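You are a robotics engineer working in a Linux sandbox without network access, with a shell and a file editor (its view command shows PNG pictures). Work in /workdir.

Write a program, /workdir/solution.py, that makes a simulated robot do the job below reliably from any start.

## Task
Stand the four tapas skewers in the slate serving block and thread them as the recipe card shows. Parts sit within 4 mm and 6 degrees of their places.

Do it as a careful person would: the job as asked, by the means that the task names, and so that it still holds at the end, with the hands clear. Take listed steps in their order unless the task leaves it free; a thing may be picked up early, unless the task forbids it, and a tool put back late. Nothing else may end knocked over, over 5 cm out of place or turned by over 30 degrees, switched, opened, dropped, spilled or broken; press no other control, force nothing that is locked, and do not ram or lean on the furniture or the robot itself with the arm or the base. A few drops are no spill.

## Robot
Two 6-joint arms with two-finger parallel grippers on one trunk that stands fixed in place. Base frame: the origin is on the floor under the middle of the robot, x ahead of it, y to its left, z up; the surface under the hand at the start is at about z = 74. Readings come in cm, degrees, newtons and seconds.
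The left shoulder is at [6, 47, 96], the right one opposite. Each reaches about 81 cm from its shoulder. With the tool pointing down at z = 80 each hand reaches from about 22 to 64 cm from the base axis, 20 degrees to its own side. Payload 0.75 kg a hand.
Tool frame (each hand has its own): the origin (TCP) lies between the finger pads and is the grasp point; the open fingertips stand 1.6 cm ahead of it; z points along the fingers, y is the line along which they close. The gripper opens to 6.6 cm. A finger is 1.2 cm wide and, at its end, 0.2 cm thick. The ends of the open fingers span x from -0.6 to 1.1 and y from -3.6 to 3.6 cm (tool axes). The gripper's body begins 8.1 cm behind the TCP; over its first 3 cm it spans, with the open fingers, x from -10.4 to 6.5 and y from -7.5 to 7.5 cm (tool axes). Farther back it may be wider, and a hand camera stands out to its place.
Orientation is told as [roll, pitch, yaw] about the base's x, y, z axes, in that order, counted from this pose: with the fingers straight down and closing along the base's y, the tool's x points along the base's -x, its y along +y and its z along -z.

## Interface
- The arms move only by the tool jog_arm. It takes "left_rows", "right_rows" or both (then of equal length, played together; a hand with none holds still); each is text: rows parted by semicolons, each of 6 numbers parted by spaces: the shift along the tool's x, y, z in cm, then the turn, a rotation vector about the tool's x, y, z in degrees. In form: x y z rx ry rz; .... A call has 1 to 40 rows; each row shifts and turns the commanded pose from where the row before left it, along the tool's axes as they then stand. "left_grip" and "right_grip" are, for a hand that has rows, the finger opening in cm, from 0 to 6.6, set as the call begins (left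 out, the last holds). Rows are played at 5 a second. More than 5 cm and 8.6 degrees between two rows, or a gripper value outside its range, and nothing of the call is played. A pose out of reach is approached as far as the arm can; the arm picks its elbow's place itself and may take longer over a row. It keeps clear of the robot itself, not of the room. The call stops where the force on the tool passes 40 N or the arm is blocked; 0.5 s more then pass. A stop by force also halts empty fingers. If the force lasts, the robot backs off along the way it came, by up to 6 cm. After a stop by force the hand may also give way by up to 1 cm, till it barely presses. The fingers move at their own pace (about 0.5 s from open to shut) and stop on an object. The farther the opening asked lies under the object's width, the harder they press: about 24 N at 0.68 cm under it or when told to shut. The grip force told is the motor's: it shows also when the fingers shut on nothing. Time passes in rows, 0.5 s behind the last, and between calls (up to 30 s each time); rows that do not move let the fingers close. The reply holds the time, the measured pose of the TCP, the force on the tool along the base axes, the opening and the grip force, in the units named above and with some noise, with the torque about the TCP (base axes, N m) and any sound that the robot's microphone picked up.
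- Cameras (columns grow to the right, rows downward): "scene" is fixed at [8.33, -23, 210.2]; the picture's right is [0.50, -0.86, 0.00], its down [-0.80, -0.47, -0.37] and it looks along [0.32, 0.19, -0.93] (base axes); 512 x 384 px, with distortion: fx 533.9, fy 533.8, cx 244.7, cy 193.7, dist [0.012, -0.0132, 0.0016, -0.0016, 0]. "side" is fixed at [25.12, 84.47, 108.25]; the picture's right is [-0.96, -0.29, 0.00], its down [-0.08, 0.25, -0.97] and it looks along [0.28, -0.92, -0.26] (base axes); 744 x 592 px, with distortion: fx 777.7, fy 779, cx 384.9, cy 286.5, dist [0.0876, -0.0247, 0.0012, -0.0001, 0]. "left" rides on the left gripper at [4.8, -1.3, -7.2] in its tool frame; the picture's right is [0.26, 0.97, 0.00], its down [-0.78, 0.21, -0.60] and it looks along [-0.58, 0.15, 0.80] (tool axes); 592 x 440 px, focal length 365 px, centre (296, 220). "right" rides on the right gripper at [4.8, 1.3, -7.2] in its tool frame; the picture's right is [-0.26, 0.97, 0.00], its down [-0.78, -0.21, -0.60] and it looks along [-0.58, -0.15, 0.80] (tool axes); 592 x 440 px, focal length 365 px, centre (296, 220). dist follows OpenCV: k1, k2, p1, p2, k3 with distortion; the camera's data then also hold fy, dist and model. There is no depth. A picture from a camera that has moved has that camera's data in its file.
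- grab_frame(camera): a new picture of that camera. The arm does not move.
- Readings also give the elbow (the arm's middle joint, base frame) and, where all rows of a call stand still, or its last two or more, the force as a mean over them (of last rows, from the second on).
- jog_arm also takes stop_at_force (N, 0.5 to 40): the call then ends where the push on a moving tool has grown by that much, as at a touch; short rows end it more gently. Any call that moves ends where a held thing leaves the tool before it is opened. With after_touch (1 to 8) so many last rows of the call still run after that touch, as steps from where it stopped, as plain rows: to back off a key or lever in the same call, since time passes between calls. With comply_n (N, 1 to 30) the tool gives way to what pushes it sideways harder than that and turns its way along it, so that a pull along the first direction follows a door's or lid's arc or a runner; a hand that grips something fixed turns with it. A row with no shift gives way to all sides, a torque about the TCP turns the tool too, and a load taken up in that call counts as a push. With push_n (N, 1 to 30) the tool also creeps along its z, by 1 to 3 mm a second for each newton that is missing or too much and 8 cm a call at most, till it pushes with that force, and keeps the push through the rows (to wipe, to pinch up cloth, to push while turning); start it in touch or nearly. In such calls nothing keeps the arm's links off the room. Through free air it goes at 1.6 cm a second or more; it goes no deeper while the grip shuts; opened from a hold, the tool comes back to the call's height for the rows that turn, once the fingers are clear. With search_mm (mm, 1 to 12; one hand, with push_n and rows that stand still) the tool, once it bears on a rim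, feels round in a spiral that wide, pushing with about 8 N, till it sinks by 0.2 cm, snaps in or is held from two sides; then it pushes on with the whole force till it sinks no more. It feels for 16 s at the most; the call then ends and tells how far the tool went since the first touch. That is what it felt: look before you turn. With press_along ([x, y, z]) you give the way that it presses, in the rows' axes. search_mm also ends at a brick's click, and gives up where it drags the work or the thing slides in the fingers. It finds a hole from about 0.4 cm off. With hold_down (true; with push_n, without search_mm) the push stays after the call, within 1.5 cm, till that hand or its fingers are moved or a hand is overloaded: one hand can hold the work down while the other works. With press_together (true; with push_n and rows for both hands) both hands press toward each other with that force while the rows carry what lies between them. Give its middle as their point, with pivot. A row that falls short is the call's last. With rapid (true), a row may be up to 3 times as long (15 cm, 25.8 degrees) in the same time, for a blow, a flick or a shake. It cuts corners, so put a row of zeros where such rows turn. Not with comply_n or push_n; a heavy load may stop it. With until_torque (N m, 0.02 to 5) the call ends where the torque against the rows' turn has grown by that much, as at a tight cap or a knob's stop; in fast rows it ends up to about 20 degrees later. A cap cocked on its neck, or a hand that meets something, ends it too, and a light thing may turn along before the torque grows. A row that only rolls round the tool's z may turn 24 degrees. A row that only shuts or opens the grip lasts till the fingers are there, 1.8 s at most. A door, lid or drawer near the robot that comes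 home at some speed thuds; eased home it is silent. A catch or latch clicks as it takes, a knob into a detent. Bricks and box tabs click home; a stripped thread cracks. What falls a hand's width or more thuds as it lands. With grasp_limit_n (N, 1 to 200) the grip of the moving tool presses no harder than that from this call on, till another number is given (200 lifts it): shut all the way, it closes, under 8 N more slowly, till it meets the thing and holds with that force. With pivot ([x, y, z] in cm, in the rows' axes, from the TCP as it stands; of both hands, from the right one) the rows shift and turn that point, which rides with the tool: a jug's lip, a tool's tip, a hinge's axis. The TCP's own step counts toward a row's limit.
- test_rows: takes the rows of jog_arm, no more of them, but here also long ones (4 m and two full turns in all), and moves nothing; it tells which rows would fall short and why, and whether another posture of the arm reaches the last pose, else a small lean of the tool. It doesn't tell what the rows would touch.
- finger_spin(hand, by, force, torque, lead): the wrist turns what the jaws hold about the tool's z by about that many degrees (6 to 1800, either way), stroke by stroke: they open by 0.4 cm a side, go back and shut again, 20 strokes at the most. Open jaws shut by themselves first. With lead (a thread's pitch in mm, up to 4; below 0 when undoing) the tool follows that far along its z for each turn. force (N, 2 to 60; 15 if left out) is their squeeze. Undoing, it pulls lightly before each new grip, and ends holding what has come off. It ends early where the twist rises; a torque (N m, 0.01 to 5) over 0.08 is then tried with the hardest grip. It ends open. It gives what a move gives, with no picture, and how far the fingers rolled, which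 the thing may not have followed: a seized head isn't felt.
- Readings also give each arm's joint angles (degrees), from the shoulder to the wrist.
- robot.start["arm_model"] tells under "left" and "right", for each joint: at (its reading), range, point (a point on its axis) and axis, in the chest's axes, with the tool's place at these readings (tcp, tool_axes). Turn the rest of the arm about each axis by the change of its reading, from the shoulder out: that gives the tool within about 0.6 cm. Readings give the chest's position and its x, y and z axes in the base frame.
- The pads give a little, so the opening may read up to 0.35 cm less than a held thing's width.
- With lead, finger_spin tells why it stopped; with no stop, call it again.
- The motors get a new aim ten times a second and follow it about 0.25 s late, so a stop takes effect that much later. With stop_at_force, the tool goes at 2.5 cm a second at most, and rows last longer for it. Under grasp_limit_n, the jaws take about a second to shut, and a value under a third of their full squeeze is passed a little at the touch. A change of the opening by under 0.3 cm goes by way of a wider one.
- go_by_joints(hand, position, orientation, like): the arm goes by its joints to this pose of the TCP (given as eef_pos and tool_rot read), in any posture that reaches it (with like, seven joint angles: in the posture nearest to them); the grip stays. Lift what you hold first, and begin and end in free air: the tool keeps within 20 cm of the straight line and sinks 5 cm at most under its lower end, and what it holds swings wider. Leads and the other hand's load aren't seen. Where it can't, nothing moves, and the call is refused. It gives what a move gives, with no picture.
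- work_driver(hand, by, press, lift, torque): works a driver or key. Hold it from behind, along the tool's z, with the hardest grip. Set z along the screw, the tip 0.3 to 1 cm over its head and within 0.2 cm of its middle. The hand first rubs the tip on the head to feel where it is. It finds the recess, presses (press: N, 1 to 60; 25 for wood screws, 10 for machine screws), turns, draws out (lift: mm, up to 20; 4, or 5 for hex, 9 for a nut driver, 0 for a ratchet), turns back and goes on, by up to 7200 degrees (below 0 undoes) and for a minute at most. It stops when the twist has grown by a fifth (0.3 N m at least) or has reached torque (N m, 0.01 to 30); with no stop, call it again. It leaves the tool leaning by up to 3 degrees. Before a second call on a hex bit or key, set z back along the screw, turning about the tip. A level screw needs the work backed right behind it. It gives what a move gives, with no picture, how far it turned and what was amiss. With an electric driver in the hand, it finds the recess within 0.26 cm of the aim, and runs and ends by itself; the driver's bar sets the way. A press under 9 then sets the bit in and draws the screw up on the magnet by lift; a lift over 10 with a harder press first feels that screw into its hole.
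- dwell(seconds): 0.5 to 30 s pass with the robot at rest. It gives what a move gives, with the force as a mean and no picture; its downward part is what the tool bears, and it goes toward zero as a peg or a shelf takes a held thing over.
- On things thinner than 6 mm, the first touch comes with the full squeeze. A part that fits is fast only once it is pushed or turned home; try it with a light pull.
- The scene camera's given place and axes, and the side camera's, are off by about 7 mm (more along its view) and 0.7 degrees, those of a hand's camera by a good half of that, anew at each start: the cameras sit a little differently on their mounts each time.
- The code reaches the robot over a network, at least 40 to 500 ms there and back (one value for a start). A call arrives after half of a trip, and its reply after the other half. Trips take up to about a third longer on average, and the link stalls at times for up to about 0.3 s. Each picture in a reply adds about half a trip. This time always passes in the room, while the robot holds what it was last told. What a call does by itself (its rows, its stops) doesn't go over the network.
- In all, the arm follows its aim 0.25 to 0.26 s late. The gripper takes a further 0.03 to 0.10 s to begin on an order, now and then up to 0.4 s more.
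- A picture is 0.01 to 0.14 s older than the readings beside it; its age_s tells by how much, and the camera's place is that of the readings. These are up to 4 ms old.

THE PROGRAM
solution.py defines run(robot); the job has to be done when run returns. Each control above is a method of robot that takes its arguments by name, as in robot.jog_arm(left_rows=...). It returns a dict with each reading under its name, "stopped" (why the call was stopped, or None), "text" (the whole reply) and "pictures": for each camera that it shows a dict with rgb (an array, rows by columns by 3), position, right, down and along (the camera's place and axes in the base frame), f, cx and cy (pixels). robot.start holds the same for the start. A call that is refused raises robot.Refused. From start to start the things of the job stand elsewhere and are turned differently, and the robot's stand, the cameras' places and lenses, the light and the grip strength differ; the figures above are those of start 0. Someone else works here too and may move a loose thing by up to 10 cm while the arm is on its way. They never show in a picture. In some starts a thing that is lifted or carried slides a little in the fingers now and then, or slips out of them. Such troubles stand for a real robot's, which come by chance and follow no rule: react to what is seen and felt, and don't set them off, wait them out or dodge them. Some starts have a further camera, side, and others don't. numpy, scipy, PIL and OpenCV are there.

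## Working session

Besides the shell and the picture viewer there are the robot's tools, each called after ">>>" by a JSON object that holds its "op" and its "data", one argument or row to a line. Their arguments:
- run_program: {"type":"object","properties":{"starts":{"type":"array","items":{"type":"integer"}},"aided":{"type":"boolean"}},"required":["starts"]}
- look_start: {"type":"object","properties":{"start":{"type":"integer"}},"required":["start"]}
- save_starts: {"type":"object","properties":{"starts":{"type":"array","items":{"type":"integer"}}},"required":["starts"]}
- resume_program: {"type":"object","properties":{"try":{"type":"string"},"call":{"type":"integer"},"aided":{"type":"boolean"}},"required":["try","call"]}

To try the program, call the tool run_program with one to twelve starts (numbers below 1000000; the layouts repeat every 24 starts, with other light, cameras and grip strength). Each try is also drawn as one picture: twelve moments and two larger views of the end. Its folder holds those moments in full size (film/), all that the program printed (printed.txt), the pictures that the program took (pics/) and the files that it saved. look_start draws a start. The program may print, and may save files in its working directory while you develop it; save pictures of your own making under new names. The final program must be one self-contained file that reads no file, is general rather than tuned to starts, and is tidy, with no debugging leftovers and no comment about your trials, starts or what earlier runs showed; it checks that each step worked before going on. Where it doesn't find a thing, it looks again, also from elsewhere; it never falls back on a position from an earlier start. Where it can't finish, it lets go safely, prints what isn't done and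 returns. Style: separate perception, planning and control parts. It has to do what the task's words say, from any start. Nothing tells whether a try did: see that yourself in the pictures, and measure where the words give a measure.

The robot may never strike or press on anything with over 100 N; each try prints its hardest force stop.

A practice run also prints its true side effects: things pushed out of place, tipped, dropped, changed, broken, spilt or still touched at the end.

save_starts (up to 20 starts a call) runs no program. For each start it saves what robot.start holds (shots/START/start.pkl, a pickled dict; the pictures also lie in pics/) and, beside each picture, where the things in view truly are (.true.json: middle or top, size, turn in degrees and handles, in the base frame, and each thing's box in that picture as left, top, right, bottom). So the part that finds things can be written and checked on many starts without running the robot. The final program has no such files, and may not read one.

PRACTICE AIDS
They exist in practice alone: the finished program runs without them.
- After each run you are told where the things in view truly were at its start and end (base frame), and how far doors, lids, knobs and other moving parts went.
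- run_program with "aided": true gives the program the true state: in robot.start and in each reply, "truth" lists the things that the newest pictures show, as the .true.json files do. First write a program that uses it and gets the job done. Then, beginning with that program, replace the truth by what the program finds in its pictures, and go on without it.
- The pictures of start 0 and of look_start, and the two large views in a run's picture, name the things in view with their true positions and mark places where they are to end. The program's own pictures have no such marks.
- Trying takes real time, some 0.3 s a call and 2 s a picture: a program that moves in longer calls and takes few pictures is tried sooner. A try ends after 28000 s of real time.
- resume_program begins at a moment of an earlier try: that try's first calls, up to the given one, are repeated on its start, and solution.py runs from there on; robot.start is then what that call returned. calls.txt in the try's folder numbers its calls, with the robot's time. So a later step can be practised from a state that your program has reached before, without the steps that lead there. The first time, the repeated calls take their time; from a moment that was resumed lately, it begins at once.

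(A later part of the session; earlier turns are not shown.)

>>> {"op": "run_program", "data": {
  "starts": [84,85,86,87,88,89,90,91,92,93,94,95]
}}

```text
start 84: the program ran to its end; ended at 1643 s after 711 calls; force stops 0; side effects: none; picture: runs/022_start84/film.png
truly, at the start (base frame, cm): slate serving block middle [55.3, 0.3, 75.7], turned -133.0 degrees; tapas skewer middle [46.2, -17.1, 80.9], turned -91.0 degrees; chorizo slice middle [24.1, 23.4, 74.6], turned 49.0 degrees; manchego cube middle [38.1, 12.7, 75.0], turned 111.0 degrees; green olive middle [65.8, 33.9, 75.2], turned 89.0 degrees; tapas skewer middle [50.4, -17.1, 80.9], turned -91.0 degrees; gherkin chunk middle [39.9, -37.0, 74.9], turned -67.0 degrees; pearl onion middle [64.2, -21.6, 74.9], turned -19.0 degrees; cherry tomato middle [36.2, -9.8, 75.2], turned 137.0 degrees; tapas skewer middle [54.6, -17.2, 80.9], turned -91.0 degrees; chorizo slice middle [59.6, 17.0, 74.6], turned 27.0 degrees; manchego cube middle [59.4, 35.4, 76.2], turned 21.0 degrees; green olive middle [64.5, 39.8, 75.2], turned -172.0 degrees; tapas skewer middle [58.8, -17.3, 80.9], turned -91.0 degrees; gherkin chunk middle [46.0, -28.2, 76.1], turned -90.0 degrees; pearl onion middle [67.5, -32.8, 74.9], turned 67.0 degrees
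truly, at the end (base frame, cm): slate serving block middle [55.3, 0.3, 75.7], turned -133.0 degrees; tapas skewer middle [49.2, -6.3, 81.5], turned -120.0 degrees; chorizo slice middle [61.5, 6.8, 80.0], turned -154.0 degrees; manchego cube middle [61.5, 6.8, 81.7], turned -133.0 degrees; green olive middle [61.5, 6.7, 83.9], turned 33.0 degrees; tapas skewer middle [53.3, -1.9, 81.5], turned -143.0 degrees; gherkin chunk middle [49.1, -6.4, 80.3], turned -129.0 degrees; pearl onion middle [57.4, 2.5, 82.1], turned -32.0 degrees; cherry tomato middle [57.3, 2.3, 84.3], turned 131.0 degrees; tapas skewer middle [57.4, 2.4, 81.5], turned -133.0 degrees; chorizo slice middle [53.2, -1.9, 80.0], turned -25.0 degrees; manchego cube middle [53.3, -1.9, 81.7], turned -43.0 degrees; green olive middle [53.4, -1.9, 83.9], turned 115.0 degrees; tapas skewer middle [61.5, 6.8, 81.5], turned 158.0 degrees; gherkin chunk middle [57.4, 2.3, 80.3], turned 166.0 degrees; pearl onion middle [49.1, -6.4, 82.1], turned 105.0 degrees
Setback: the chorizo has moved.
The onion did not go straight into place; trying again.
Hole 1: done.
Hole 2: done.
Hole 3: done.
Hole 4: done.

start 85: the program ran to its end; ended at 1353 s after 691 calls; force stops 0; side effects: none; picture: runs/022_start85/film.png
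truly, at the start (base frame, cm): slate serving block middle [50.1, 0.8, 75.7], turned -101.0 degrees; tapas skewer middle [40.0, -16.9, 80.9], turned -96.0 degrees; chorizo slice middle [50.3, 28.7, 75.4], turned -62.0 degrees; manchego cube middle [40.3, 12.0, 75.0], turned 123.0 degrees; green olive middle [65.7, 25.5, 75.2], turned -119.0 degrees; tapas skewer middle [44.2, -17.3, 80.9], turned -96.0 degrees; gherkin chunk middle [65.8, -13.4, 74.9], turned 77.0 degrees; pearl onion middle [59.6, 2.6, 74.9], turned -111.0 degrees; cherry tomato middle [40.4, -25.1, 75.2], turned -178.0 degrees; tapas skewer middle [48.4, -17.7, 80.9], turned -96.0 degrees; chorizo slice middle [42.3, 27.6, 75.8], turned -122.0 degrees; manchego cube middle [45.1, 34.7, 75.0], turned -38.0 degrees; green olive middle [65.7, 17.9, 75.2], turned -150.0 degrees; tapas skewer middle [52.6, -18.1, 80.9], turned -96.0 degrees; gherkin chunk middle [40.0, -0.6, 74.9], turned -32.0 degrees; pearl onion middle [57.0, -43.6, 75.1], turned 34.0 degrees
truly, at the end (base frame, cm): slate serving block middle [50.1, 0.8, 75.7], turned -101.0 degrees; tapas skewer middle [51.9, 9.6, 81.5], turned -132.0 degrees; chorizo slice middle [49.6, -2.3, 80.0], turned -56.0 degrees; manchego cube middle [51.8, 9.6, 81.7], turned 169.0 degrees; green olive middle [51.8, 9.6, 83.9], turned -129.0 degrees; tapas skewer middle [48.4, -8.0, 81.5], turned -61.0 degrees; gherkin chunk middle [48.3, -8.1, 80.3], turned 116.0 degrees; pearl onion middle [48.3, -8.0, 82.1], turned -48.0 degrees; cherry tomato middle [48.3, -8.1, 84.3], turned 171.0 degrees; tapas skewer middle [50.8, 3.7, 81.5], turned -117.0 degrees; chorizo slice middle [51.8, 9.7, 80.0], turned 175.0 degrees; manchego cube middle [49.5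, -2.3, 81.7], turned 79.0 degrees; green olive middle [49.5, -2.3, 83.9], turned -152.0 degrees; tapas skewer middle [49.5, -2.2, 81.5], turned -118.0 degrees; gherkin chunk middle [50.7, 3.7, 80.3], turned -3.0 degrees; pearl onion middle [50.8, 3.8, 82.1], turned -48.0 degrees
Setback: the onion has moved.
Hole 1: done.
Hole 2: done.
Hole 3: done.
Hole 4: done.

start 86: the program ran to its end; ended at 1307 s after 676 calls; force stops 0; side effects: none; picture: runs/022_start86/film.png
truly, at the start (base frame, cm): slate serving block middle [36.3, -18.2, 75.7], turned 90.0 degrees; tapas skewer middle [46.8, -32.5, 80.9], turned -68.0 degrees; chorizo slice middle [49.4, 8.3, 75.4], turned -177.0 degrees; manchego cube middle [67.1, -13.3, 75.0], turned 82.0 degrees; green olive middle [64.1, 16.7, 75.2], turned 126.0 degrees; tapas skewer middle [50.7, -30.9, 80.9], turned -68.0 degrees; gherkin chunk middle [61.9, -21.5, 74.9], turned -22.0 degrees; pearl onion middle [40.9, -55.7, 74.9], turned -8.0 degrees; cherry tomato middle [66.5, -27.9, 75.2], turned -54.0 degrees; tapas skewer middle [54.6, -29.4, 80.9], turned -68.0 degrees; chorizo slice middle [42.0, 4.8, 74.6], turned 68.0 degrees; manchego cube middle [58.9, 2.9, 76.2], turned -84.0 degrees; green olive middle [47.4, 20.6, 75.2], turned -65.0 degrees; tapas skewer middle [58.5, -27.8, 80.9], turned -68.0 degrees; gherkin chunk middle [54.3, -52.8, 76.1], turned -111.0 degrees; pearl onion middle [67.7, -32.9, 74.9], turned 124.0 degrees
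truly, at the end (base frame, cm): slate serving block middle [36.3, -18.2, 75.7], turned 90.0 degrees; tapas skewer middle [36.3, -27.3, 81.5], turned -104.0 degrees; chorizo slice middle [36.3, -9.2, 80.0], turned -10.0 degrees; manchego cube middle [36.3, -21.3, 81.7], turned -89.0 degrees; green olive middle [36.4, -21.3, 83.9], turned 124.0 degrees; tapas skewer middle [36.3, -21.2, 81.5], turned -159.0 degrees; gherkin chunk middle [36.3, -15.3, 80.3], turned -83.0 degrees; pearl onion middle [36.4, -27.3, 82.1], turned 19.0 degrees; cherry tomato middle [36.3, -27.2, 84.3], turned -147.0 degrees; tapas skewer middle [36.3, -15.2, 81.5], turned -170.0 degrees; chorizo slice middle [36.2, -21.3, 80.0], turned -2.0 degrees; manchego cube middle [36.2, -9.1, 81.7], turned -88.0 degrees; green olive middle [36.3, -9.2, 83.9], turned -52.0 degrees; tapas skewer middle [36.3, -9.2, 81.5], turned -90.0 degrees; gherkin chunk middle [36.2, -27.3, 80.3], turned -50.0 degrees; pearl onion middle [36.4, -15.2, 82.1], turned -180.0 degrees
Setback: the tomato has moved.
Setback: a skewer in the block cannot be made out.
Hole 1: done.
Hole 2: done.
Hole 3: done.
Hole 4: done.

start 87: the program ran to its end; ended at 1676 s after 837 calls; force stops 0; side effects: none; picture: runs/022_start87/film.png
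truly, at the start (base frame, cm): slate serving block middle [59.1, 7.8, 75.7], turned -44.0 degrees; tapas skewer middle [53.7, -11.3, 80.9], turned -84.0 degrees; chorizo slice middle [38.7, 11.7, 74.6], turned -142.0 degrees; manchego cube middle [48.9, 46.9, 75.0], turned -5.0 degrees; green olive middle [62.7, 23.6, 75.2], turned 116.0 degrees; tapas skewer middle [57.8, -10.8, 80.9], turned -84.0 degrees; gherkin chunk middle [62.0, -36.9, 74.9], turned -58.0 degrees; pearl onion middle [64.2, -30.1, 74.9], turned 36.0 degrees; cherry tomato middle [36.6, -10.0, 75.2], turned -44.0 degrees; tapas skewer middle [62.0, -10.4, 80.9], turned -84.0 degrees; chorizo slice middle [35.0, 25.0, 74.6], turned 3.0 degrees; manchego cube middle [56.7, 45.5, 75.0], turned -30.0 degrees; green olive middle [36.4, 33.0, 75.2], turned 82.0 degrees; tapas skewer middle [66.2, -9.9, 80.9], turned -84.0 degrees; gherkin chunk middle [37.7, -33.4, 74.9], turned -46.0 degrees; pearl onion middle [43.3, -24.9, 76.1], turned 48.0 degrees
truly, at the end (base frame, cm): slate serving block middle [59.1, 7.8, 75.7], turned -44.0 degrees; tapas skewer middle [65.6, 1.5, 81.5], turned 137.0 degrees; chorizo slice middle [52.5, 14.1, 80.0], turned -117.0 degrees; manchego cube middle [52.6, 14.1, 81.7], turned -44.0 degrees; green olive middle [61.3, 5.6, 83.9], turned 131.0 degrees; tapas skewer middle [61.2, 5.7, 81.5], turned -170.0 degrees; gherkin chunk middle [56.8, 9.9, 80.3], turned 156.0 degrees; pearl onion middle [65.7, 1.6, 82.1], turned -171.0 degrees; cherry tomato middle [65.6, 1.6, 84.3], turned -64.0 degrees; tapas skewer middle [56.9, 9.8, 81.5], turned -131.0 degrees; chorizo slice middle [61.3, 5.7, 80.0], turned -111.0 degrees; manchego cube middle [61.1, 5.7, 81.7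], turned -134.0 degrees; green olive middle [52.7, 14.0, 83.9], turned 30.0 degrees; tapas skewer middle [52.6, 14.0, 81.5], turned -96.0 degrees; gherkin chunk middle [65.6, 1.5, 80.3], turned 115.0 degrees; pearl onion middle [57.0, 9.9, 82.1], turned -179.0 degrees
Setback: the skewer is not seen in its place.
Hole 1: done.
Hole 2: done.
Hole 3: done.
Hole 4: done.

start 88: the program ran to its end; ended at 1474 s after 689 calls; force stops 0; side effects: none; picture: runs/022_start88/film.png
truly, at the start (base frame, cm): slate serving block middle [51.2, -19.1, 75.7], turned -87.0 degrees; tapas skewer middle [44.2, -36.1, 80.9], turned -94.0 degrees; chorizo slice middle [27.9, 10.6, 74.6], turned 91.0 degrees; manchego cube middle [52.8, 20.6, 75.0], turned 67.0 degrees; green olive middle [42.4, -4.6, 75.2], turned 140.0 degrees; tapas skewer middle [48.4, -36.4, 80.9], turned -94.0 degrees; gherkin chunk middle [66.1, -21.8, 74.9], turned 100.0 degrees; pearl onion middle [66.9, -28.1, 74.9], turned -27.0 degrees; cherry tomato middle [55.6, -62.1, 75.2], turned 66.0 degrees; tapas skewer middle [52.6, -36.7, 80.9], turned -94.0 degrees; chorizo slice middle [66.4, -10.4, 74.6], turned -107.0 degrees; manchego cube middle [62.0, -0.7, 75.0], turned 126.0 degrees; green olive middle [48.3, -4.5, 75.0], turned -166.0 degrees; tapas skewer middle [56.8, -36.9, 80.9], turned -94.0 degrees; gherkin chunk middle [32.6, -56.3, 74.9], turned -126.0 degrees; pearl onion middle [37.1, -26.2, 74.9], turned -31.0 degrees
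truly, at the end (base frame, cm): slate serving block middle [51.2, -19.1, 75.7], turned -87.0 degrees; tapas skewer middle [51.3, -22.2, 81.5], turned 135.0 degrees; chorizo slice middle [51.2, -22.2, 80.0], turned 30.0 degrees; manchego cube middle [50.8, -10.1, 81.7], turned 4.0 degrees; green olive middle [51.3, -22.2, 83.9], turned 141.0 degrees; tapas skewer middle [51.7, -28.1, 81.5], turned -102.0 degrees; gherkin chunk middle [51.0, -16.2, 80.3], turned 77.0 degrees; pearl onion middle [51.8, -28.1, 82.1], turned -33.0 degrees; cherry tomato middle [51.0, -16.1, 84.3], turned 149.0 degrees; tapas skewer middle [51.0, -16.2, 81.5], turned -127.0 degrees; chorizo slice middle [50.6, -10.2, 80.0], turned -175.0 degrees; manchego cube middle [51.2, -22.2, 81.7], turned 3.0 degrees; green olive middle [50.7, -10.1, 83.9], turned 125.0 degrees; tapas skewer middle [50.7, -10.2, 81.5], turned -152.0 degrees; gherkin chunk middle [51.7, -28.0, 80.3], turned -68.0 degrees; pearl onion middle [51.1, -16.1, 82.1], turned 12.0 degrees
Hole 1: done.
Hole 2: done.
Hole 3: done.
Hole 4: done.

start 89: the program ran to its end; ended at 1364 s after 697 calls; force stops 0; side effects: none; picture: runs/022_start89/film.png
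truly, at the start (base frame, cm): slate serving block middle [37.7, 2.0, 75.7], turned 160.0 degrees; tapas skewer middle [46.3, -14.3, 80.9], turned -104.0 degrees; chorizo slice middle [37.6, 18.9, 74.6], turned -137.0 degrees; manchego cube middle [37.0, 13.1, 75.0], turned 32.0 degrees; green olive middle [45.4, 18.6, 75.2], turned 100.0 degrees; tapas skewer middle [50.3, -15.3, 80.9], turned -104.0 degrees; gherkin chunk middle [64.1, -11.9, 74.9], turned -74.0 degrees; pearl onion middle [59.4, -40.4, 74.9], turned -45.0 degrees; cherry tomato middle [64.3, -18.1, 75.2], turned -15.0 degrees; tapas skewer middle [54.4, -16.3, 80.9], turned -104.0 degrees; chorizo slice middle [56.1, 15.7, 74.6], turned -147.0 degrees; manchego cube middle [59.5, 10.5, 75.0], turned -172.0 degrees; green olive middle [60.4, 40.3, 75.2], turned -164.0 degrees; tapas skewer middle [58.5, -17.3, 80.9], turned -104.0 degrees; gherkin chunk middle [38.1, -11.7, 74.9], turned -58.0 degrees; pearl onion middle [60.0, -6.6, 74.9], turned -130.0 degrees
truly, at the end (base frame, cm): slate serving block middle [37.7, 2.0, 75.7], turned 160.0 degrees; tapas skewer middle [46.1, -1.1, 81.5], turned -118.0 degrees; chorizo slice middle [29.2, 5.0, 80.0], turned -177.0 degrees; manchego cube middle [29.1, 5.0, 81.7], turned 70.0 degrees; green olive middle [40.5, 0.9, 83.9], turned 100.0 degrees; tapas skewer middle [34.9, 3.1, 81.5], turned -125.0 degrees; gherkin chunk middle [46.1, -1.1, 80.3], turned -64.0 degrees; pearl onion middle [34.9, 3.1, 82.1], turned -29.0 degrees; cherry tomato middle [46.1, -1.2, 84.3], turned 13.0 degrees; tapas skewer middle [29.2, 5.1, 81.5], turned -66.0 degrees; chorizo slice middle [40.4, 1.0, 80.0], turned 172.0 degrees; manchego cube middle [40.3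, 1.0, 81.7], turned 161.0 degrees; green olive middle [29.2, 5.1, 83.9], turned 19.0 degrees; tapas skewer middle [40.4, 1.0, 81.5], turned -136.0 degrees; gherkin chunk middle [34.8, 3.0, 80.3], turned -58.0 degrees; pearl onion middle [46.1, -1.1, 82.1], turned -121.0 degrees
The skewer did not go straight into place; trying again.
The tomato did not go straight into place; trying again.
Hole 1: done.
Hole 2: done.
Hole 3: done.
Hole 4: done.

start 90: the program ran to its end; ended at 1164 s after 640 calls; force stops 0; side effects: none; picture: runs/022_start90/film.png
truly, at the start (base frame, cm): slate serving block middle [40.0, -14.8, 75.7], turned 169.0 degrees; tapas skewer middle [46.6, -26.4, 80.9], turned -89.0 degrees; chorizo slice middle [72.3, 19.4, 74.6], turned -44.0 degrees; manchego cube middle [38.6, 10.3, 75.0], turned 163.0 degrees; green olive middle [46.1, 6.1, 75.2], turned -143.0 degrees; tapas skewer middle [50.8, -26.4, 80.9], turned -89.0 degrees; gherkin chunk middle [40.1, -25.3, 74.9], turned 7.0 degrees; pearl onion middle [51.6, -2.9, 74.9], turned 46.0 degrees; cherry tomato middle [65.6, -46.3, 75.2], turned 121.0 degrees; tapas skewer middle [55.0, -26.3, 80.9], turned -89.0 degrees; chorizo slice middle [65.3, 8.3, 74.6], turned -151.0 degrees; manchego cube middle [40.1, 25.5, 75.0], turned -50.0 degrees; green olive middle [56.2, 31.4, 75.2], turned 13.0 degrees; tapas skewer middle [59.2, -26.3, 80.9], turned -89.0 degrees; gherkin chunk middle [64.2, -36.8, 74.9], turned 161.0 degrees; pearl onion middle [60.3, -15.1, 74.9], turned 93.0 degrees
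truly, at the end (base frame, cm): slate serving block middle [39.9, -14.8, 75.7], turned 169.0 degrees; tapas skewer middle [48.8, -16.5, 81.5], turned -131.0 degrees; chorizo slice middle [43.0, -15.4, 80.0], turned -114.0 degrees; manchego cube middle [42.9, -15.3, 81.7], turned 79.0 degrees; green olive middle [43.0, -15.3, 83.9], turned 172.0 degrees; tapas skewer middle [42.9, -15.4, 81.5], turned -69.0 degrees; gherkin chunk middle [48.7, -16.6, 80.3], turned 14.0 degrees; pearl onion middle [48.7, -16.6, 82.1], turned 16.0 degrees; cherry tomato middle [36.9, -14.2, 84.3], turned 165.0 degrees; tapas skewer middle [37.0, -14.2, 81.5], turned -73.0 degrees; chorizo slice middle [31.1, -13.0, 80.0], turned 163.0 degrees; manchego cube middle [31.2, -13.1, 81.7], turned 169.0 degrees; green olive middle [31.2, -13.0, 83.9], turned -83.0 degrees; tapas skewer middle [31.1, -13.0, 81.5], turned -165.0 degrees; gherkin chunk middle [37.1, -14.2, 80.3], turned -148.0 degrees; pearl onion middle [37.0, -14.2, 82.1], turned 103.0 degrees
Hole 1: done.
Hole 2: done.
Hole 3: done.
Hole 4: done.

start 91: the program ran to its end; ended at 1441 s after 716 calls; force stops 0; side effects: none; picture: runs/022_start91/film.png
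truly, at the start (base frame, cm): slate serving block middle [52.0, 3.0, 75.7], turned -90.0 degrees; tapas skewer middle [38.9, -16.2, 80.9], turned -92.0 degrees; chorizo slice middle [68.2, 35.3, 74.6], turned -46.0 degrees; manchego cube middle [44.8, 11.7, 75.0], turned -40.0 degrees; green olive middle [41.7, 34.7, 75.0], turned 109.0 degrees; tapas skewer middle [43.1, -16.3, 80.9], turned -92.0 degrees; gherkin chunk middle [40.6, -1.2, 74.9], turned -163.0 degrees; pearl onion middle [59.3, 2.5, 74.9], turned -14.0 degrees; cherry tomato middle [43.3, -9.0, 75.2], turned 141.0 degrees; tapas skewer middle [47.3, -16.5, 80.9], turned -92.0 degrees; chorizo slice middle [54.3, 40.3, 74.6], turned 41.0 degrees; manchego cube middle [58.2, 26.1, 76.2], turned -55.0 degrees; green olive middle [40.5, 5.5, 75.2], turned 7.0 degrees; tapas skewer middle [51.5, -16.6, 80.9], turned -92.0 degrees; gherkin chunk middle [57.5, -30.4, 76.1], turned 138.0 degrees; pearl onion middle [44.7, -40.0, 74.9], turned -63.0 degrees
truly, at the end (base frame, cm): slate serving block middle [52.0, 3.0, 75.7], turned -90.0 degrees; tapas skewer middle [52.0, 12.0, 81.5], turned -122.0 degrees; chorizo slice middle [51.9, 0.1, 80.0], turned -49.0 degrees; manchego cube middle [51.9, 0.1, 81.7], turned -87.0 degrees; green olive middle [52.0, 0.0, 83.9], turned 169.0 degrees; tapas skewer middle [52.0, -6.0, 81.5], turned -135.0 degrees; gherkin chunk middle [52.0, 6.1, 80.3], turned -134.0 degrees; pearl onion middle [51.9, -6.1, 82.1], turned 145.0 degrees; cherry tomato middle [52.1, 6.1, 84.3], turned 175.0 degrees; tapas skewer middle [52.1, 6.0, 81.5], turned -131.0 degrees; chorizo slice middle [52.1, 12.0, 80.0], turned 30.0 degrees; manchego cube middle [52.0, 12.0, 81.7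], turned 0.0 degrees; green olive middle [51.9, 11.9, 83.9], turned -6.0 degrees; tapas skewer middle [52.0, 0.0, 81.5], turned -123.0 degrees; gherkin chunk middle [52.0, -5.9, 80.3], turned 170.0 degrees; pearl onion middle [52.0, 6.1, 82.1], turned 175.0 degrees
Setback: the chorizo has moved.
Hole 1: done.
Hole 2: done.
Hole 3: done.
Hole 4: done.

start 92: the program ran to its end; ended at 1239 s after 658 calls; force stops 0; side effects: none; picture: runs/022_start92/film.png
truly, at the start (base frame, cm): slate serving block middle [47.5, 0.4, 75.7], turned 13.0 degrees; tapas skewer middle [36.5, -24.5, 80.9], turned -94.0 degrees; chorizo slice middle [46.3, 21.0, 75.8], turned -165.0 degrees; manchego cube middle [40.8, 11.9, 75.0], turned -163.0 degrees; green olive middle [65.4, -9.3, 75.2], turned 34.0 degrees; tapas skewer middle [40.7, -24.8, 80.9], turned -94.0 degrees; gherkin chunk middle [63.4, -30.4, 74.9], turned 143.0 degrees; pearl onion middle [39.6, -35.6, 74.9], turned 175.0 degrees; cherry tomato middle [48.8, -34.0, 76.4], turned 11.0 degrees; tapas skewer middle [44.9, -25.1, 80.9], turned -94.0 degrees; chorizo slice middle [65.1, 10.5, 74.6], turned 38.0 degrees; manchego cube middle [55.6, 31.3, 75.0], turned 38.0 degrees; green olive middle [63.8, 19.1, 76.4], turned -101.0 degrees; tapas skewer middle [49.1, -25.4, 80.9], turned -94.0 degrees; gherkin chunk middle [40.6, -10.3, 74.9], turned 151.0 degrees; pearl onion middle [55.6, -19.5, 74.9], turned -116.0 degrees
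truly, at the end (base frame, cm): slate serving block middle [47.5, 0.4, 75.7], turned 13.0 degrees; tapas skewer middle [50.5, 1.0, 81.5], turned 4.0 degrees; chorizo slice middle [44.7, -0.3, 80.0], turned 117.0 degrees; manchego cube middle [56.2, 2.5, 81.7], turned -77.0 degrees; green olive middle [56.3, 2.5, 83.9], turned 19.0 degrees; tapas skewer middle [56.3, 2.4, 81.5], turned 28.0 degrees; gherkin chunk middle [50.5, 1.1, 80.3], turned -167.0 degrees; pearl onion middle [50.4, 1.1, 82.1], turned 49.0 degrees; cherry tomato middle [38.8, -1.7, 84.3], turned 42.0 degrees; tapas skewer middle [38.8, -1.8, 81.5], turned -98.0 degrees; chorizo slice middle [56.2, 2.5, 80.0], turned -3.0 degrees; manchego cube middle [44.7, -0.3, 81.7], turned 14.0 degrees; green olive middle [44.6, -0.3, 83.9], turned -129.0 degrees; tapas skewer middle [44.6, -0.3, 81.5], turned -177.0 degrees; gherkin chunk middle [38.7, -1.8, 80.3], turned 177.0 degrees; pearl onion middle [38.9, -1.7, 82.1], turned -120.0 degrees
Setback: the olive is not where it was.
Hole 1: done.
Hole 2: done.
Hole 3: done.
Hole 4: done.

start 93: the program ran to its end; ended at 1214 s after 665 calls; force stops 0; side effects: none; picture: runs/022_start93/film.png
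truly, at the start (base frame, cm): slate serving block middle [35.8, 0.4, 75.7], turned -17.0 degrees; tapas skewer middle [45.2, -20.9, 80.9], turned -92.0 degrees; chorizo slice middle [57.6, 5.4, 74.6], turned 88.0 degrees; manchego cube middle [39.3, 22.9, 76.2], turned 9.0 degrees; green olive middle [44.9, 36.1, 75.2], turned -98.0 degrees; tapas skewer middle [49.4, -21.1, 80.9], turned -92.0 degrees; gherkin chunk middle [38.5, -17.9, 74.9], turned 162.0 degrees; pearl onion middle [42.7, -44.1, 74.9], turned -69.0 degrees; cherry tomato middle [60.8, -13.6, 75.2], turned -88.0 degrees; tapas skewer middle [53.6, -21.2, 80.9], turned -92.0 degrees; chorizo slice middle [57.8, 29.8, 75.5], turned -9.0 degrees; manchego cube middle [49.8, 27.4, 76.2], turned 143.0 degrees; green olive middle [53.6, 24.3, 76.4], turned 85.0 degrees; tapas skewer middle [57.8, -21.4, 80.9], turned -92.0 degrees; gherkin chunk middle [62.3, -44.8, 74.9], turned -170.0 degrees; pearl onion middle [59.0, -25.6, 74.9], turned -77.0 degrees
truly, at the end (base frame, cm): slate serving block middle [35.8, 0.4, 75.7], turned -17.0 degrees; tapas skewer middle [32.9, 1.2, 81.5], turned -44.0 degrees; chorizo slice middle [38.7, -0.5, 80.0], turned 19.0 degrees; manchego cube middle [38.7, -0.5, 81.7], turned 75.0 degrees; green olive middle [27.1, 3.0, 83.9], turned 168.0 degrees; tapas skewer middle [27.2, 3.0, 81.5], turned -68.0 degrees; gherkin chunk middle [33.0, 1.2, 80.3], turned 157.0 degrees; pearl onion middle [33.0, 1.2, 82.1], turned -68.0 degrees; cherry tomato middle [44.4, -2.1, 84.3], turned -67.0 degrees; tapas skewer middle [38.7, -0.5, 81.5], turned -148.0 degrees; chorizo slice middle [27.2, 2.9, 80.0], turned -161.0 degrees; manchego cube middle [27.2, 3.0, 81.7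], turned 73.0 degrees; green olive middle [38.7, -0.4, 83.9], turned 62.0 degrees; tapas skewer middle [44.5, -2.2, 81.5], turned -155.0 degrees; gherkin chunk middle [44.4, -2.2, 80.3], turned -156.0 degrees; pearl onion middle [44.5, -2.2, 82.1], turned -113.0 degrees
The skewer did not go straight into place; trying again.
Hole 1: done.
Hole 2: done.
Hole 3: done.
Hole 4: done.

start 94: the program ran to its end; ended at 1266 s after 689 calls; force stops 0; side effects: none; picture: runs/022_start94/film.png
truly, at the start (base frame, cm): slate serving block middle [39.6, 9.5, 75.7], turned -21.0 degrees; tapas skewer middle [48.3, -5.6, 80.9], turned -87.0 degrees; chorizo slice middle [59.7, 9.5, 74.6], turned -134.0 degrees; manchego cube middle [43.4, 20.9, 75.0], turned 53.0 degrees; green olive middle [61.9, 49.2, 75.2], turned -93.0 degrees; tapas skewer middle [52.5, -5.4, 80.9], turned -87.0 degrees; gherkin chunk middle [65.6, 10.5, 74.9], turned -88.0 degrees; pearl onion middle [43.8, -22.0, 76.1], turned 143.0 degrees; cherry tomato middle [48.1, -32.0, 75.2], turned 13.0 degrees; tapas skewer middle [56.7, -5.2, 80.9], turned -87.0 degrees; chorizo slice middle [58.8, 36.9, 75.8], turned -1.0 degrees; manchego cube middle [47.0, 36.1, 75.0], turned 29.0 degrees; green olive middle [36.9, 30.9, 75.2], turned 111.0 degrees; tapas skewer middle [60.9, -4.9, 80.9], turned -87.0 degrees; gherkin chunk middle [40.5, -27.2, 75.2], turned 104.0 degrees; pearl onion middle [36.0, -4.0, 74.9], turned -26.0 degrees
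truly, at the end (base frame, cm): slate serving block middle [39.6, 9.5, 75.7], turned -21.0 degrees; tapas skewer middle [31.2, 12.7, 81.5], turned -50.0 degrees; chorizo slice middle [42.4, 8.5, 80.0], turned 151.0 degrees; manchego cube middle [31.1, 12.7, 81.7], turned 69.0 degrees; green olive middle [31.3, 12.8, 83.9], turned -129.0 degrees; tapas skewer middle [42.4, 8.4, 81.5], turned -127.0 degrees; gherkin chunk middle [36.7, 10.6, 80.3], turned -2.0 degrees; pearl onion middle [36.8, 10.6, 82.1], turned 2.0 degrees; cherry tomato middle [37.0, 10.6, 84.3], turned -107.0 degrees; tapas skewer middle [48.0, 6.2, 81.5], turned -131.0 degrees; chorizo slice middle [31.3, 12.8, 80.0], turned -115.0 degrees; manchego cube middle [42.3, 8.5, 81.7], turned 68.0 degrees; green olive middle [42.4, 8.4, 83.9], turned 68.0 degrees; tapas skewer middle [36.9, 10.6, 81.5], turned -71.0 degrees; gherkin chunk middle [48.1, 6.1, 80.3], turned 178.0 degrees; pearl onion middle [48.1, 6.2, 82.1], turned -24.0 degrees
The skewer did not go straight into place; trying again.
The skewer did not go straight into place; trying again.
The skewer did not go straight into place; trying again.
Hole 1: done.
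Hole 2: done.
Hole 3: done.
Hole 4: done.

start 95: the program ran to its end; ended at 1359 s after 682 calls; force stops 0; side effects: none; picture: runs/022_start95/film.png
truly, at the start (base frame, cm): slate serving block middle [50.7, 5.8, 75.7], turned -86.0 degrees; tapas skewer middle [48.7, -13.7, 80.9], turned -108.0 degrees; chorizo slice middle [37.3, 36.7, 74.6], turned -119.0 degrees; manchego cube middle [66.3, 15.3, 75.0], turned 26.0 degrees; green olive middle [63.3, 32.7, 75.2], turned -174.0 degrees; tapas skewer middle [52.7, -15.0, 80.9], turned -108.0 degrees; gherkin chunk middle [50.2, -34.7, 76.1], turned -143.0 degrees; pearl onion middle [66.5, -16.5, 74.9], turned 105.0 degrees; cherry tomato middle [45.8, -21.3, 75.4], turned 164.0 degrees; tapas skewer middle [56.7, -16.3, 80.9], turned -108.0 degrees; chorizo slice middle [60.5, 14.4, 74.6], turned 122.0 degrees; manchego cube middle [36.2, 4.3, 75.0], turned -128.0 degrees; green olive middle [41.6, 4.4, 75.2], turned 39.0 degrees; tapas skewer middle [60.7, -17.5, 80.9], turned -108.0 degrees; gherkin chunk middle [37.5, -6.4, 74.9], turned 24.0 degrees; pearl onion middle [44.5, -28.4, 76.1], turned -155.0 degrees
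truly, at the end (base frame, cm): slate serving block middle [50.7, 5.8, 75.7], turned -86.0 degrees; tapas skewer middle [50.1, 14.7, 81.5], turned -163.0 degrees; chorizo slice middle [50.0, 14.6, 80.0], turned -156.0 degrees; manchego cube middle [50.9, 2.8, 81.7], turned 92.0 degrees; green olive middle [50.2, 14.7, 83.9], turned 159.0 degrees; tapas skewer middle [51.0, 2.7, 81.5], turned -131.0 degrees; gherkin chunk middle [51.4, -3.3, 80.3], turned -148.0 degrees; pearl onion middle [51.4, -3.1, 82.1], turned 124.0 degrees; cherry tomato middle [51.3, -3.2, 84.3], turned -163.0 degrees; tapas skewer middle [50.5, 8.7, 81.5], turned -132.0 degrees; chorizo slice middle [50.9, 2.8, 80.0], turned 166.0 degrees; manchego cube middle [50.0, 14.7, 81.7], turned -87.0 degrees; green olive middle [51.0, 2.6, 83.9], turned 29.0 degrees; tapas skewer middle [51.4, -3.2, 81.5], turned -81.0 degrees; gherkin chunk middle [50.4, 8.8, 80.3], turned 66.0 degrees; pearl onion middle [50.5, 8.6, 82.1], turned -20.0 degrees
The skewer did not go straight into place; trying again.
The onion did not go straight into place; trying again.
Hole 1: done.
Hole 2: done.
Hole 3: done.
Hole 4: done.
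```

```bash
cd /workdir; cp -r src keep/src_022; ls runs/022_start86 runs/022_start86/film; cat runs/022_start86/printed.txt; python3 -c "
from PIL import Image
print(Image.open('runs/022_start86/film.png').size)"
```

```text
runs/022_start86:
calls.pkl
calls.txt
film
film.png
notes.txt
pics
printed.txt
solution.py
state_0075.pkl
state_0106.pkl
state_0137.pkl
state_0166.pkl
state_0195.pkl
state_0226.pkl
state_0262.pkl
state_0292.pkl
state_0330.pkl
state_0362.pkl
state_0392.pkl
state_0422.pkl
state_0459.pkl
state_0490.pkl
state_0519.pkl
state_0538.pkl
state_0571.pkl
state_0614.pkl
state_0621.pkl
state_0653.pkl
state_0659.pkl
state_0665.pkl

runs/022_start86/film:
00_0s.png
01_37s.png
02_83s.png
03_149s.png
04_236s.png
05_335s.png
06_422s.png
07_585s.png
08_806s.png
09_997s.png
10_1166s.png
11_1307s.png
Setback: the tomato has moved.
Setback: a skewer in the block cannot be made out.
Hole 1: done.
Hole 2: done.
Hole 3: done.
Hole 4: done.
(1280, 1000)
```

View /workdir/runs/022_start86/film.png

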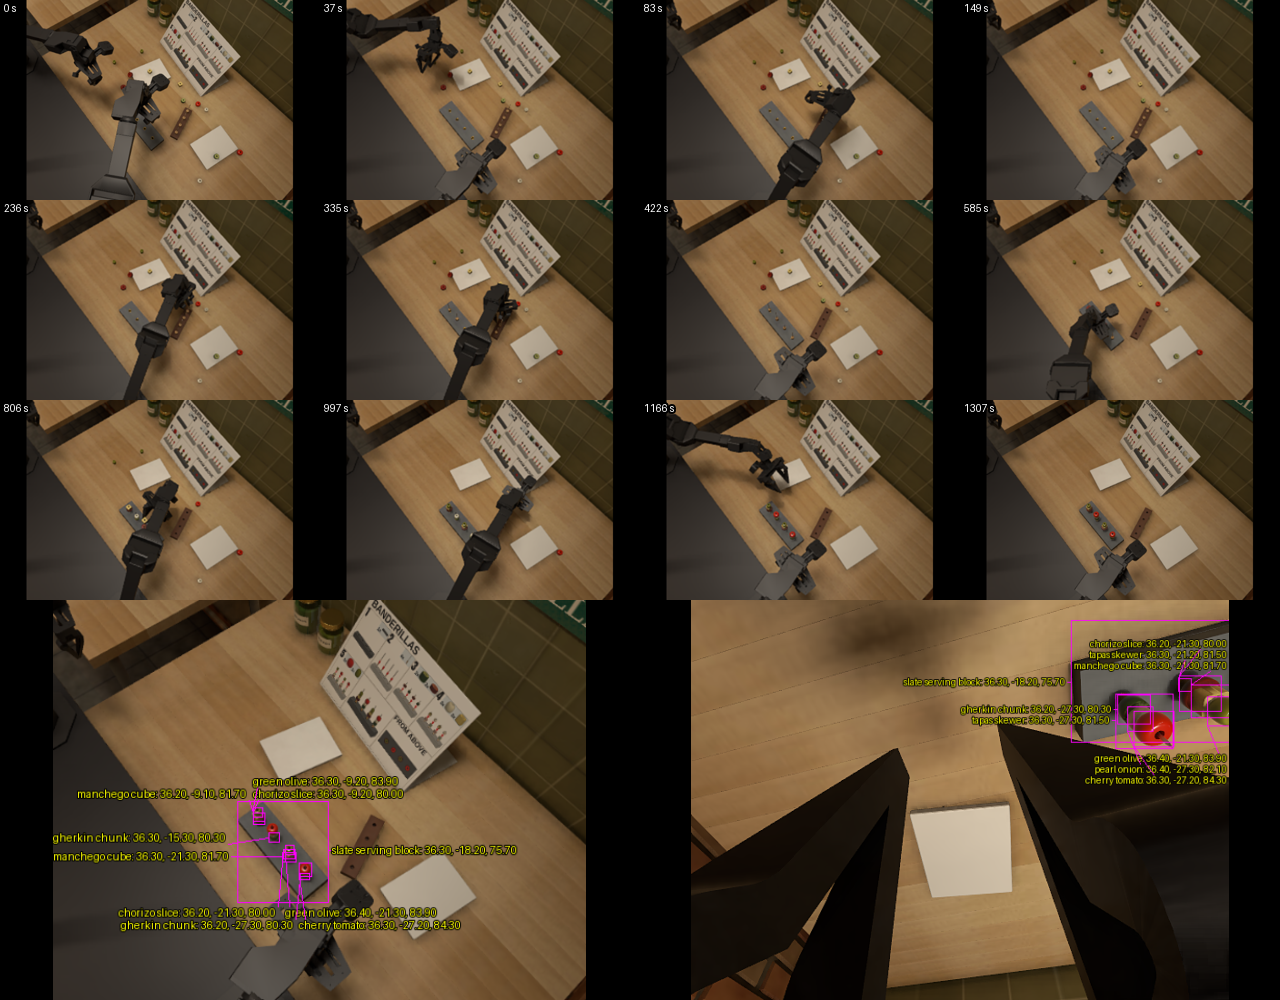

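```bash
cd /workdir; cat src/10_geometry.py src/20_models.py
```

```text
import copy
import itertools
from collections import Counter, namedtuple

import cv2
import numpy as np
from scipy.spatial import ConvexHull, KDTree
from scipy.spatial.transform import Rotation

# =============================================================================
# Geometry: rigid frames (4 x 4 matrices; cm and radians) and the arm's linkage
# =============================================================================

UP = np.array([0.0, 0.0, 1.0])
HANDS = ("left", "right")
TOOL_DOWN = np.diag([-1.0, 1.0, -1.0])
SHOULDER = {"left": np.array([6.0, 47.0, 96.0]), "right": np.array([6.0, -47.0, 96.0])}
UPPER_ARM = np.array([5.955, 0.0, 30.0])
FOREARM = 30.0
HAND_LENGTH = 19.974
LINK_TO_TOOL = np.array([[0.0, 0.0, 1.0], [0.0, 1.0, 0.0], [-1.0, 0.0, 0.0]])


def unit(v):
    v = np.asarray(v, float)
    return v / np.maximum(np.linalg.norm(v, axis=-1, keepdims=True), 1e-12)


def excess(value, scale):
    return (np.maximum(value, 0.0) / scale) ** 2


def about(axis, angle):
    """Rotation matrices about coordinate axis 0, 1 or 2."""
    angle = np.asarray(angle, float)
    i, j = (axis + 1) % 3, (axis + 2) % 3
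    matrix = np.zeros(angle.shape + (3, 3))
    matrix[..., axis, axis] = 1.0
    matrix[..., i, i] = matrix[..., j, j] = np.cos(angle)
    matrix[..., j, i] = np.sin(angle)
    matrix[..., i, j] = -np.sin(angle)
    return matrix


def turn(vector):
    return Rotation.from_rotvec(vector).as_matrix()


def turn_vector(matrix):
    return Rotation.from_matrix(matrix).as_rotvec()


def turn_between(a, b):
    """The smallest rotation that takes direction a to direction b."""
    axis = np.cross(a, b)
    return turn(unit(axis) * np.arctan2(np.linalg.norm(axis), np.dot(a, b)))


def frame(position=(0.0, 0.0, 0.0), rotation=np.eye(3)):
    position, rotation = np.asarray(position, float), np.asarray(rotation, float)
    pose = np.zeros(np.broadcast_shapes(position.shape[:-1], rotation.shape[:-2]) + (4, 4))
    pose[..., :3, :3], pose[..., :3, 3], pose[..., 3, 3] = rotation, position, 1.0
    return pose


def place(pose):
    return pose[..., :3, 3]


def axes(pose):
    return pose[..., :3, :3]


def inverse(pose):
    back = np.swapaxes(axes(pose), -1, -2)
    return frame(-(back @ place(pose)[..., None])[..., 0], back)


def carry(pose, points):
    """Points given in a frame (or in each of several), expressed outside it."""
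    return points @ np.swapaxes(axes(pose), -1, -2) + place(pose)[..., None, :]


def shifted(pose, offset):
    return frame(place(pose) + offset, axes(pose))


def nudge(twist):
    """The frame for a small turn (first three numbers) and shift (last three)."""
    return frame(twist[..., 3:], turn(twist[..., :3]))


def twist_of(pose):
    return np.concatenate([turn_vector(axes(pose)), place(pose)], axis=-1)


def between(start, end, fractions):
    """Poses on the straight way from start to end."""
    fractions = np.asarray(fractions, float)[:, None]
    swing = turn_vector(axes(end) @ axes(start).T)
    return frame(place(start) + fractions * (place(end) - place(start)), turn(fractions * swing) @ axes(start))


def gap(a, b):
    """Distance and angle between two poses."""
    return np.linalg.norm(place(a) - place(b)), np.linalg.norm(turn_vector(axes(a).T @ axes(b)))


def heading_of(vector):
    return np.arctan2(vector[..., 1], vector[..., 0])


def tilt_of(pose):
    """Angle between a frame's z axis and the vertical, whichever end is up."""
    return np.arccos(np.clip(np.abs(pose[..., 2, 2]), 0.0, 1.0))


def leaning(heading, lean, bank):
    """Tool axes with the fingers leaning from straight down toward a heading, and banked to one side."""
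    return about(2, heading) @ about(0, bank) @ about(1, -lean) @ TOOL_DOWN


def pose_from_reading(position, angles):
    return frame(position, Rotation.from_euler("xyz", angles, degrees=True).as_matrix() @ TOOL_DOWN)


def reading_angles(pose):
    return Rotation.from_matrix(axes(pose) @ TOOL_DOWN).as_euler("xyz", degrees=True)


def linkage(hand, joints):
    """Elbow, wrist, the forearm's axes and the tool's pose for given joint angles."""
    upper = about(2, joints[..., 0]) @ about(1, joints[..., 1])
    elbow = SHOULDER[hand] + upper @ UPPER_ARM
    fore = upper @ about(1, joints[..., 2])
    wrist = elbow + FOREARM * fore[..., 0]
    last = fore @ about(0, joints[..., 3]) @ about(1, joints[..., 4]) @ about(0, joints[..., 5])
    return elbow, wrist, fore, frame(wrist + HAND_LENGTH * last[..., 0], last @ LINK_TO_TOOL)


def forward(hand, joints):
    return linkage(hand, joints)[3]


def wrist_offset(hand, pose):
    return place(pose) - HAND_LENGTH * pose[..., :3, 2] - SHOULDER[hand]


def backward(hand, pose):
    """Joint angles (elbow up) for a tool pose; the arm is stretched where it is out of reach."""
    wrist = wrist_offset(hand, pose)
    span, upper = np.linalg.norm(wrist, axis=-1), np.linalg.norm(UPPER_ARM)
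    waist = heading_of(wrist)
    rise = np.arcsin(wrist[..., 2] / span)
    at_shoulder = np.arccos(np.clip((upper**2 + span**2 - FOREARM**2) / (2 * upper * span), -1, 1))
    at_wrist = np.arccos(np.clip((FOREARM**2 + span**2 - upper**2) / (2 * FOREARM * span), -1, 1))
    shoulder = np.arctan2(UPPER_ARM[2], UPPER_ARM[0]) - rise - at_shoulder
    droop = at_wrist - rise
    rest = np.swapaxes(about(2, waist) @ about(1, droop), -1, -2) @ axes(pose) @ LINK_TO_TOOL.T
    return np.stack([waist, shoulder, droop - shoulder, np.arctan2(rest[..., 1, 0], -rest[..., 2, 0]),
                     np.arccos(np.clip(rest[..., 0, 0], -1, 1)), np.arctan2(rest[..., 0, 1], rest[..., 0, 2])], -1)


def gravity_load(hand, joints):
    """The weight's torque on each joint, as a share of what it is with the arm stretched."""
    elbow, wrist, fore, tool = linkage(hand, joints)
    across = fore[..., 1]
    wrist_across = (fore @ about(0, joints[..., 3]))[..., 1]
    hand_mass = wrist + 0.45 * (place(tool) - wrist)
    fore_mass = 0.5 * (elbow + wrist)

    def torque(axis, pivot, mass_place):
        return np.sum(np.cross(mass_place - pivot, -UP) * axis, -1)

    base = SHOULDER[hand]
    load = np.zeros(joints.shape)
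    load[..., 1] = (0.4 * torque(across, base, elbow) + 0.75 * torque(across, base, fore_mass)
                    + torque(across, base, hand_mass)) / 115.0
    load[..., 2] = (0.75 * torque(across, elbow, fore_mass) + torque(across, elbow, hand_mass)) / 50.0
    load[..., 3] = torque(fore[..., 0], wrist, hand_mass) / 9.0
    load[..., 4] = torque(wrist_across, wrist, hand_mass) / 9.0
    return load


class Convex:
    """A convex body given by its corners."""

    def __init__(self, corners):
        self.corners = np.asarray(corners, float)
        planes = np.unique(ConvexHull(self.corners).equations.round(5), axis=0)
        self.normals, self.offsets = planes[:, :3], planes[:, 3]

    def distance(self, points):
        """A lower bound on the distance from the body; negative inside."""
        heights = self.normals @ points.reshape(-1, 3).T + self.offsets[:, None]
        return heights.max(0).reshape(points.shape[:-1])

    def cuts(self, eye, points, margin=0.0):
        """Whether the sight lines from an eye to points pass through the body."""
        start = eye @ self.normals.T + self.offsets - margin
        slope = (points - eye) @ self.normals.T
        slope = np.where(np.abs(slope) < 1e-9, 1e-9, slope)
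        crossing = -start / slope
        enters = np.where(slope < 0, crossing, 0.0).max(-1)
        leaves = np.where(slope > 0, crossing, 1.0).min(-1)
        return enters < leaves


def box_corners(x, y, z):
    return np.array(list(itertools.product(x, y, z)), float)




# =============================================================================
# Models: the recipe, the things on the table and the gripper
# =============================================================================

TABLE = 74.0
# The card's steps 2 to 5: one layer after another, each from the leftmost hole to the rightmost.
RECIPE = (("skewer", "skewer", "skewer", "skewer"),
          ("chorizo", "gherkin", "chorizo", "gherkin"),
          ("manchego", "onion", "manchego", "onion"),
          ("olive", "tomato", "olive", "tomato"))
PIECES = ("chorizo", "gherkin", "manchego", "onion", "olive", "tomato")
SLABS = ("card", "block", "rack", "board")
BLOCK_HOLES = (-9.0, -3.0, 3.0, 9.0)
RACK_HOLES = (-6.3, -2.1, 2.1, 6.3)
# Heights on a skewer count from the middle of its collar.
PEG_END, PEG_MIDDLE, COLLAR_TOP, SKEWER_TIP = -3.0, -2.1, 1.0, 9.2
COLLAR_IN_BLOCK, COLLAR_IN_RACK = 4.4, 3.8
BORE, POINT_LENGTH = 0.39, 1.7


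def ring(radius, height=0.0, count=32):
    angles = np.arange(count) * 2 * np.pi / count
    return np.stack([radius * np.cos(angles), radius * np.sin(angles), np.full(count, height)], -1)


def square(half, height, rounding):
    """Corners of a square with rounded corners."""
    quarter = ring(rounding, height, 16)[:5] + [half - rounding, half - rounding, 0.0]
    return np.concatenate([quarter @ about(2, k * np.pi / 2).T for k in range(4)])


def turned(profile, count=32):
    return np.concatenate([ring(radius, height, count) for radius, height in profile])


def spread(starts, ends, spacing):
    """Evenly spaced points on line segments, and the segment that each lies on."""
    counts = np.maximum(1, np.round(np.linalg.norm(ends - starts, axis=1) / spacing)).astype(int)
    owner = np.repeat(np.arange(len(starts)), counts)
    fraction = (np.arange(len(owner)) - np.repeat(np.cumsum(counts) - counts, counts) + 0.5) / counts[owner]
    return starts[owner] + fraction[:, None] * (ends - starts)[owner], owner


def mesh_edges(corners):
    """The edges of a convex body: their two ends and the normals of the faces on either side."""
    hull = ConvexHull(corners)
    face, slot = np.nonzero(hull.neighbors > np.arange(len(hull.simplices))[:, None])
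    first, second = hull.equations[face, :3], hull.equations[hull.neighbors[face, slot], :3]
    bent = np.sum(first * second, 1) < 0.9999
    starts, ends = corners[hull.simplices[face, (slot + 1) % 3]], corners[hull.simplices[face, (slot + 2) % 3]]
    return starts[bent], ends[bent], first[bent], second[bent]


class Shape:
    """A kind of thing: its convex parts, and points on the edges that can show in a picture.

    Marks are closed lines on a face (a bore's rim, a brass ring), each with that face's normal.
    """

    def __init__(self, name, parts, marks=(), spacing=0.12, creased=False):
        self.name, self.spacing = name, spacing
        self.parts = [Convex(corners) for corners in parts]
        self.corners = np.concatenate(parts)
        self.half = np.abs(self.corners).max(0)
        self.extent = np.linalg.norm(self.corners, axis=1).max()
        lines = [mesh_edges(corners) for corners in parts]
        lines += [(loop, np.roll(loop, -1, 0)) + (np.tile(normal, (len(loop), 1)),) * 2 for loop, normal in marks]
        starts, ends, first, second = (np.concatenate(column) for column in zip(*lines))
        source = np.repeat(np.arange(len(lines)), [len(line[0]) for line in lines])
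        self.points, owner = spread(starts, ends, spacing)
        self.tangents, self.first, self.second = unit(ends - starts)[owner], first[owner], second[owner]
        self.part = source[owner]
        self.marked = self.part >= len(parts)
        self.sharp = self.marked | (creased & (self.part == 0) & (np.sum(self.first * self.second, 1) < 0.7))
        self.skin = self.points[np.unique(np.round(self.points / 0.7), axis=0, return_index=True)[1]]
        self.beads = np.array([[0.0, 0.0, 0.0, self.extent]] if len(parts) == 1 else
                              [[0.0, 0.0, height, 0.7] for height in np.arange(PEG_END + 0.5, SKEWER_TIP)])


def bored(name, corners, rim):
    """A piece of food with a bore along its z axis."""
    top = corners[:, 2].max()
    return Shape(name, [corners], [(rim + top * UP, UP), (rim[::-1] - top * UP, -UP)])


def barrel(name, *profile):
    """A round piece, given by radii and heights from its middle to either end."""
    return bored(name, turned(sorted({(radius, side * height) for radius, height in profile for side in (-1, 1)})), ring(BORE))


def slab(name, length, width, height, marks=()):
    corners = box_corners((-length / 2, length / 2), (-width / 2, width / 2), (0.0, height))
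    return Shape(name, [corners], marks, spacing=0.4, creased=True)


COLLAR = turned([(0.64, -0.96), (0.69, -0.91), (0.69, 0.91), (0.64, 0.96)])
PEG = turned([(0.31, PEG_END), (0.405, PEG_END + 0.15), (0.405, -0.96)], 16)
SHAPES = {shape.name: shape for shape in (
    barrel("chorizo", (1.5, 0.53), (1.42, 0.65)),
    barrel("gherkin", (1.2, 0.78), (1.11, 0.9)),
    barrel("onion", (1.1, 0.0), (1.075, 0.33), (1.005, 0.62), (0.895, 0.83), (0.715, 0.95)),
    barrel("tomato", (1.4, 0.0), (1.35, 0.42), (1.25, 0.78), (1.1, 1.04), (0.89, 1.2)),
    barrel("olive", (1.0, 0.0), (0.985, 0.42), (0.925, 0.78), (0.845, 1.04), (0.67, 1.2)),
    bored("manchego", np.concatenate([square(half, side * height, half - 0.735) for side in (-1, 1)
                                      for half, height in ((1.035, 0.89), (0.945, 1.0))]), square(BORE, 0.0, 0.08)),
    Shape("skewer", [COLLAR, PEG, turned([(0.15, COLLAR_TOP), (0.15, SKEWER_TIP - 0.7), (0.02, SKEWER_TIP)], 16)]),
    Shape("handle", [COLLAR, PEG]),
    Shape("point", [turned([(0.15, -0.3), (0.15, 1.0), (0.02, POINT_LENGTH)], 16)]),
    slab("block", 26.0, 8.0, 3.4, [(ring(0.77, 3.4) + [along, 0.0, 0.0], UP) for along in BLOCK_HOLES]),
    slab("rack", 16.8, 4.0, 2.3),
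    slab("board", 19.0, 14.0, 1.2),
    Shape("card", [box_corners((0.0, 0.3), (-21.0, 21.0), (0.0, 29.7)) @ about(1, np.radians(30)).T],
          spacing=0.7, creased=True))}


class Thing:
    """Something on the table or in a hand, where it is believed to be."""

    def __init__(self, name, pose):
        self.name, self.shape, self.pose = name, SHAPES[name], pose
        self.put_aside, self.failed_picks = False, []

    def bodies(self):
        return [(part, self.pose) for part in self.shape.parts]


# The finger on the tool's +y side, with y counted from its pad at the tip.
FINGER = np.array([[0.8, 0.0, 1.66], [-0.17, 0.0, 1.66], [0.8, 0.22, 1.66], [-0.17, 0.22, 1.66],
                   [1.9, 0.55, -4.0], [-2.2, 0.55, -4.0], [1.9, 2.62, -4.0], [-2.2, 2.62, -4.0]])
FINGER_ROOT = np.concatenate([box_corners((-2.45, 2.45), (0.8, 2.6), (-8.1, -4.25)),
                              box_corners((-2.1, 2.1), (3.0,), (-8.1, -4.4))])
# Stretches of the finger's outline as its hand's camera sees it, and the way that is outward there.
FINGER_OUTLINE = (((0.603, -0.002, 1.658), (0.023, -0.006, 1.652), (0.0, -1.0, 1.0), 8),
                  ((-0.252, 0.014, 1.424), (-1.992, 0.495, -3.435), (0.0, -1.0, 0.0), 30),
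                  ((0.845, 0.315, 1.427), (1.371, 1.407, -1.136), (1.0, 0.0, 0.3), 24))
FINGER_BODIES = (Convex(FINGER), Convex(FINGER_ROOT))
# The fingers' rail, the hand camera, the bracket opposite it and the wrist.
PALM = (Convex(box_corners((-3.0, 3.0), (-7.6, 7.6), (-10.7, -7.8))),
        Convex([(x, y, z) for x, z in ((3.0, -8.5), (5.4, -6.8), (6.5, -8.1), (5.2, -9.2)) for y in (-2.4, 2.4)]),
        Convex(np.concatenate([box_corners((-10.5, -3.0), (-2.8, 2.8), (-13.5, -9.3)),
                               box_corners((-12.2,), (-2.8, 2.8), (-13.5, -11.0))])),
        Convex(box_corners((-4.5, 4.5), (-5.0, 5.0), (-23.0, -10.0))))
LIMB = Convex(box_corners((-4.0, 34.0), (-5.0, 5.0), (-5.0, 5.0)))
PEDESTAL = Convex(box_corners((-30.0, 17.7), (-80.0, 80.0), (0.0, 83.7)))
WIDEST = 6.6


def finger_frames(opening):
    """Where each finger is in the tool's frame; the second is the first one's mirror image."""
    return [frame((0.0, side * opening / 2, 0.0), np.diag([1.0, side, 1.0])) for side in (1.0, -1.0)]


def finger_bodies(tool, opening):
    return [(body, tool @ finger) for finger in finger_frames(opening) for body in FINGER_BODIES]


def arm_bodies(hand, joints, opening):
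    elbow, _, fore, tool = linkage(hand, joints)
    upper = frame(SHOULDER[hand], turn_between(fore[:, 0], unit(elbow - SHOULDER[hand])) @ fore)
    return [(LIMB, upper), (LIMB, frame(elbow, fore))] + [(body, tool) for body in PALM] + finger_bodies(tool, opening)
```

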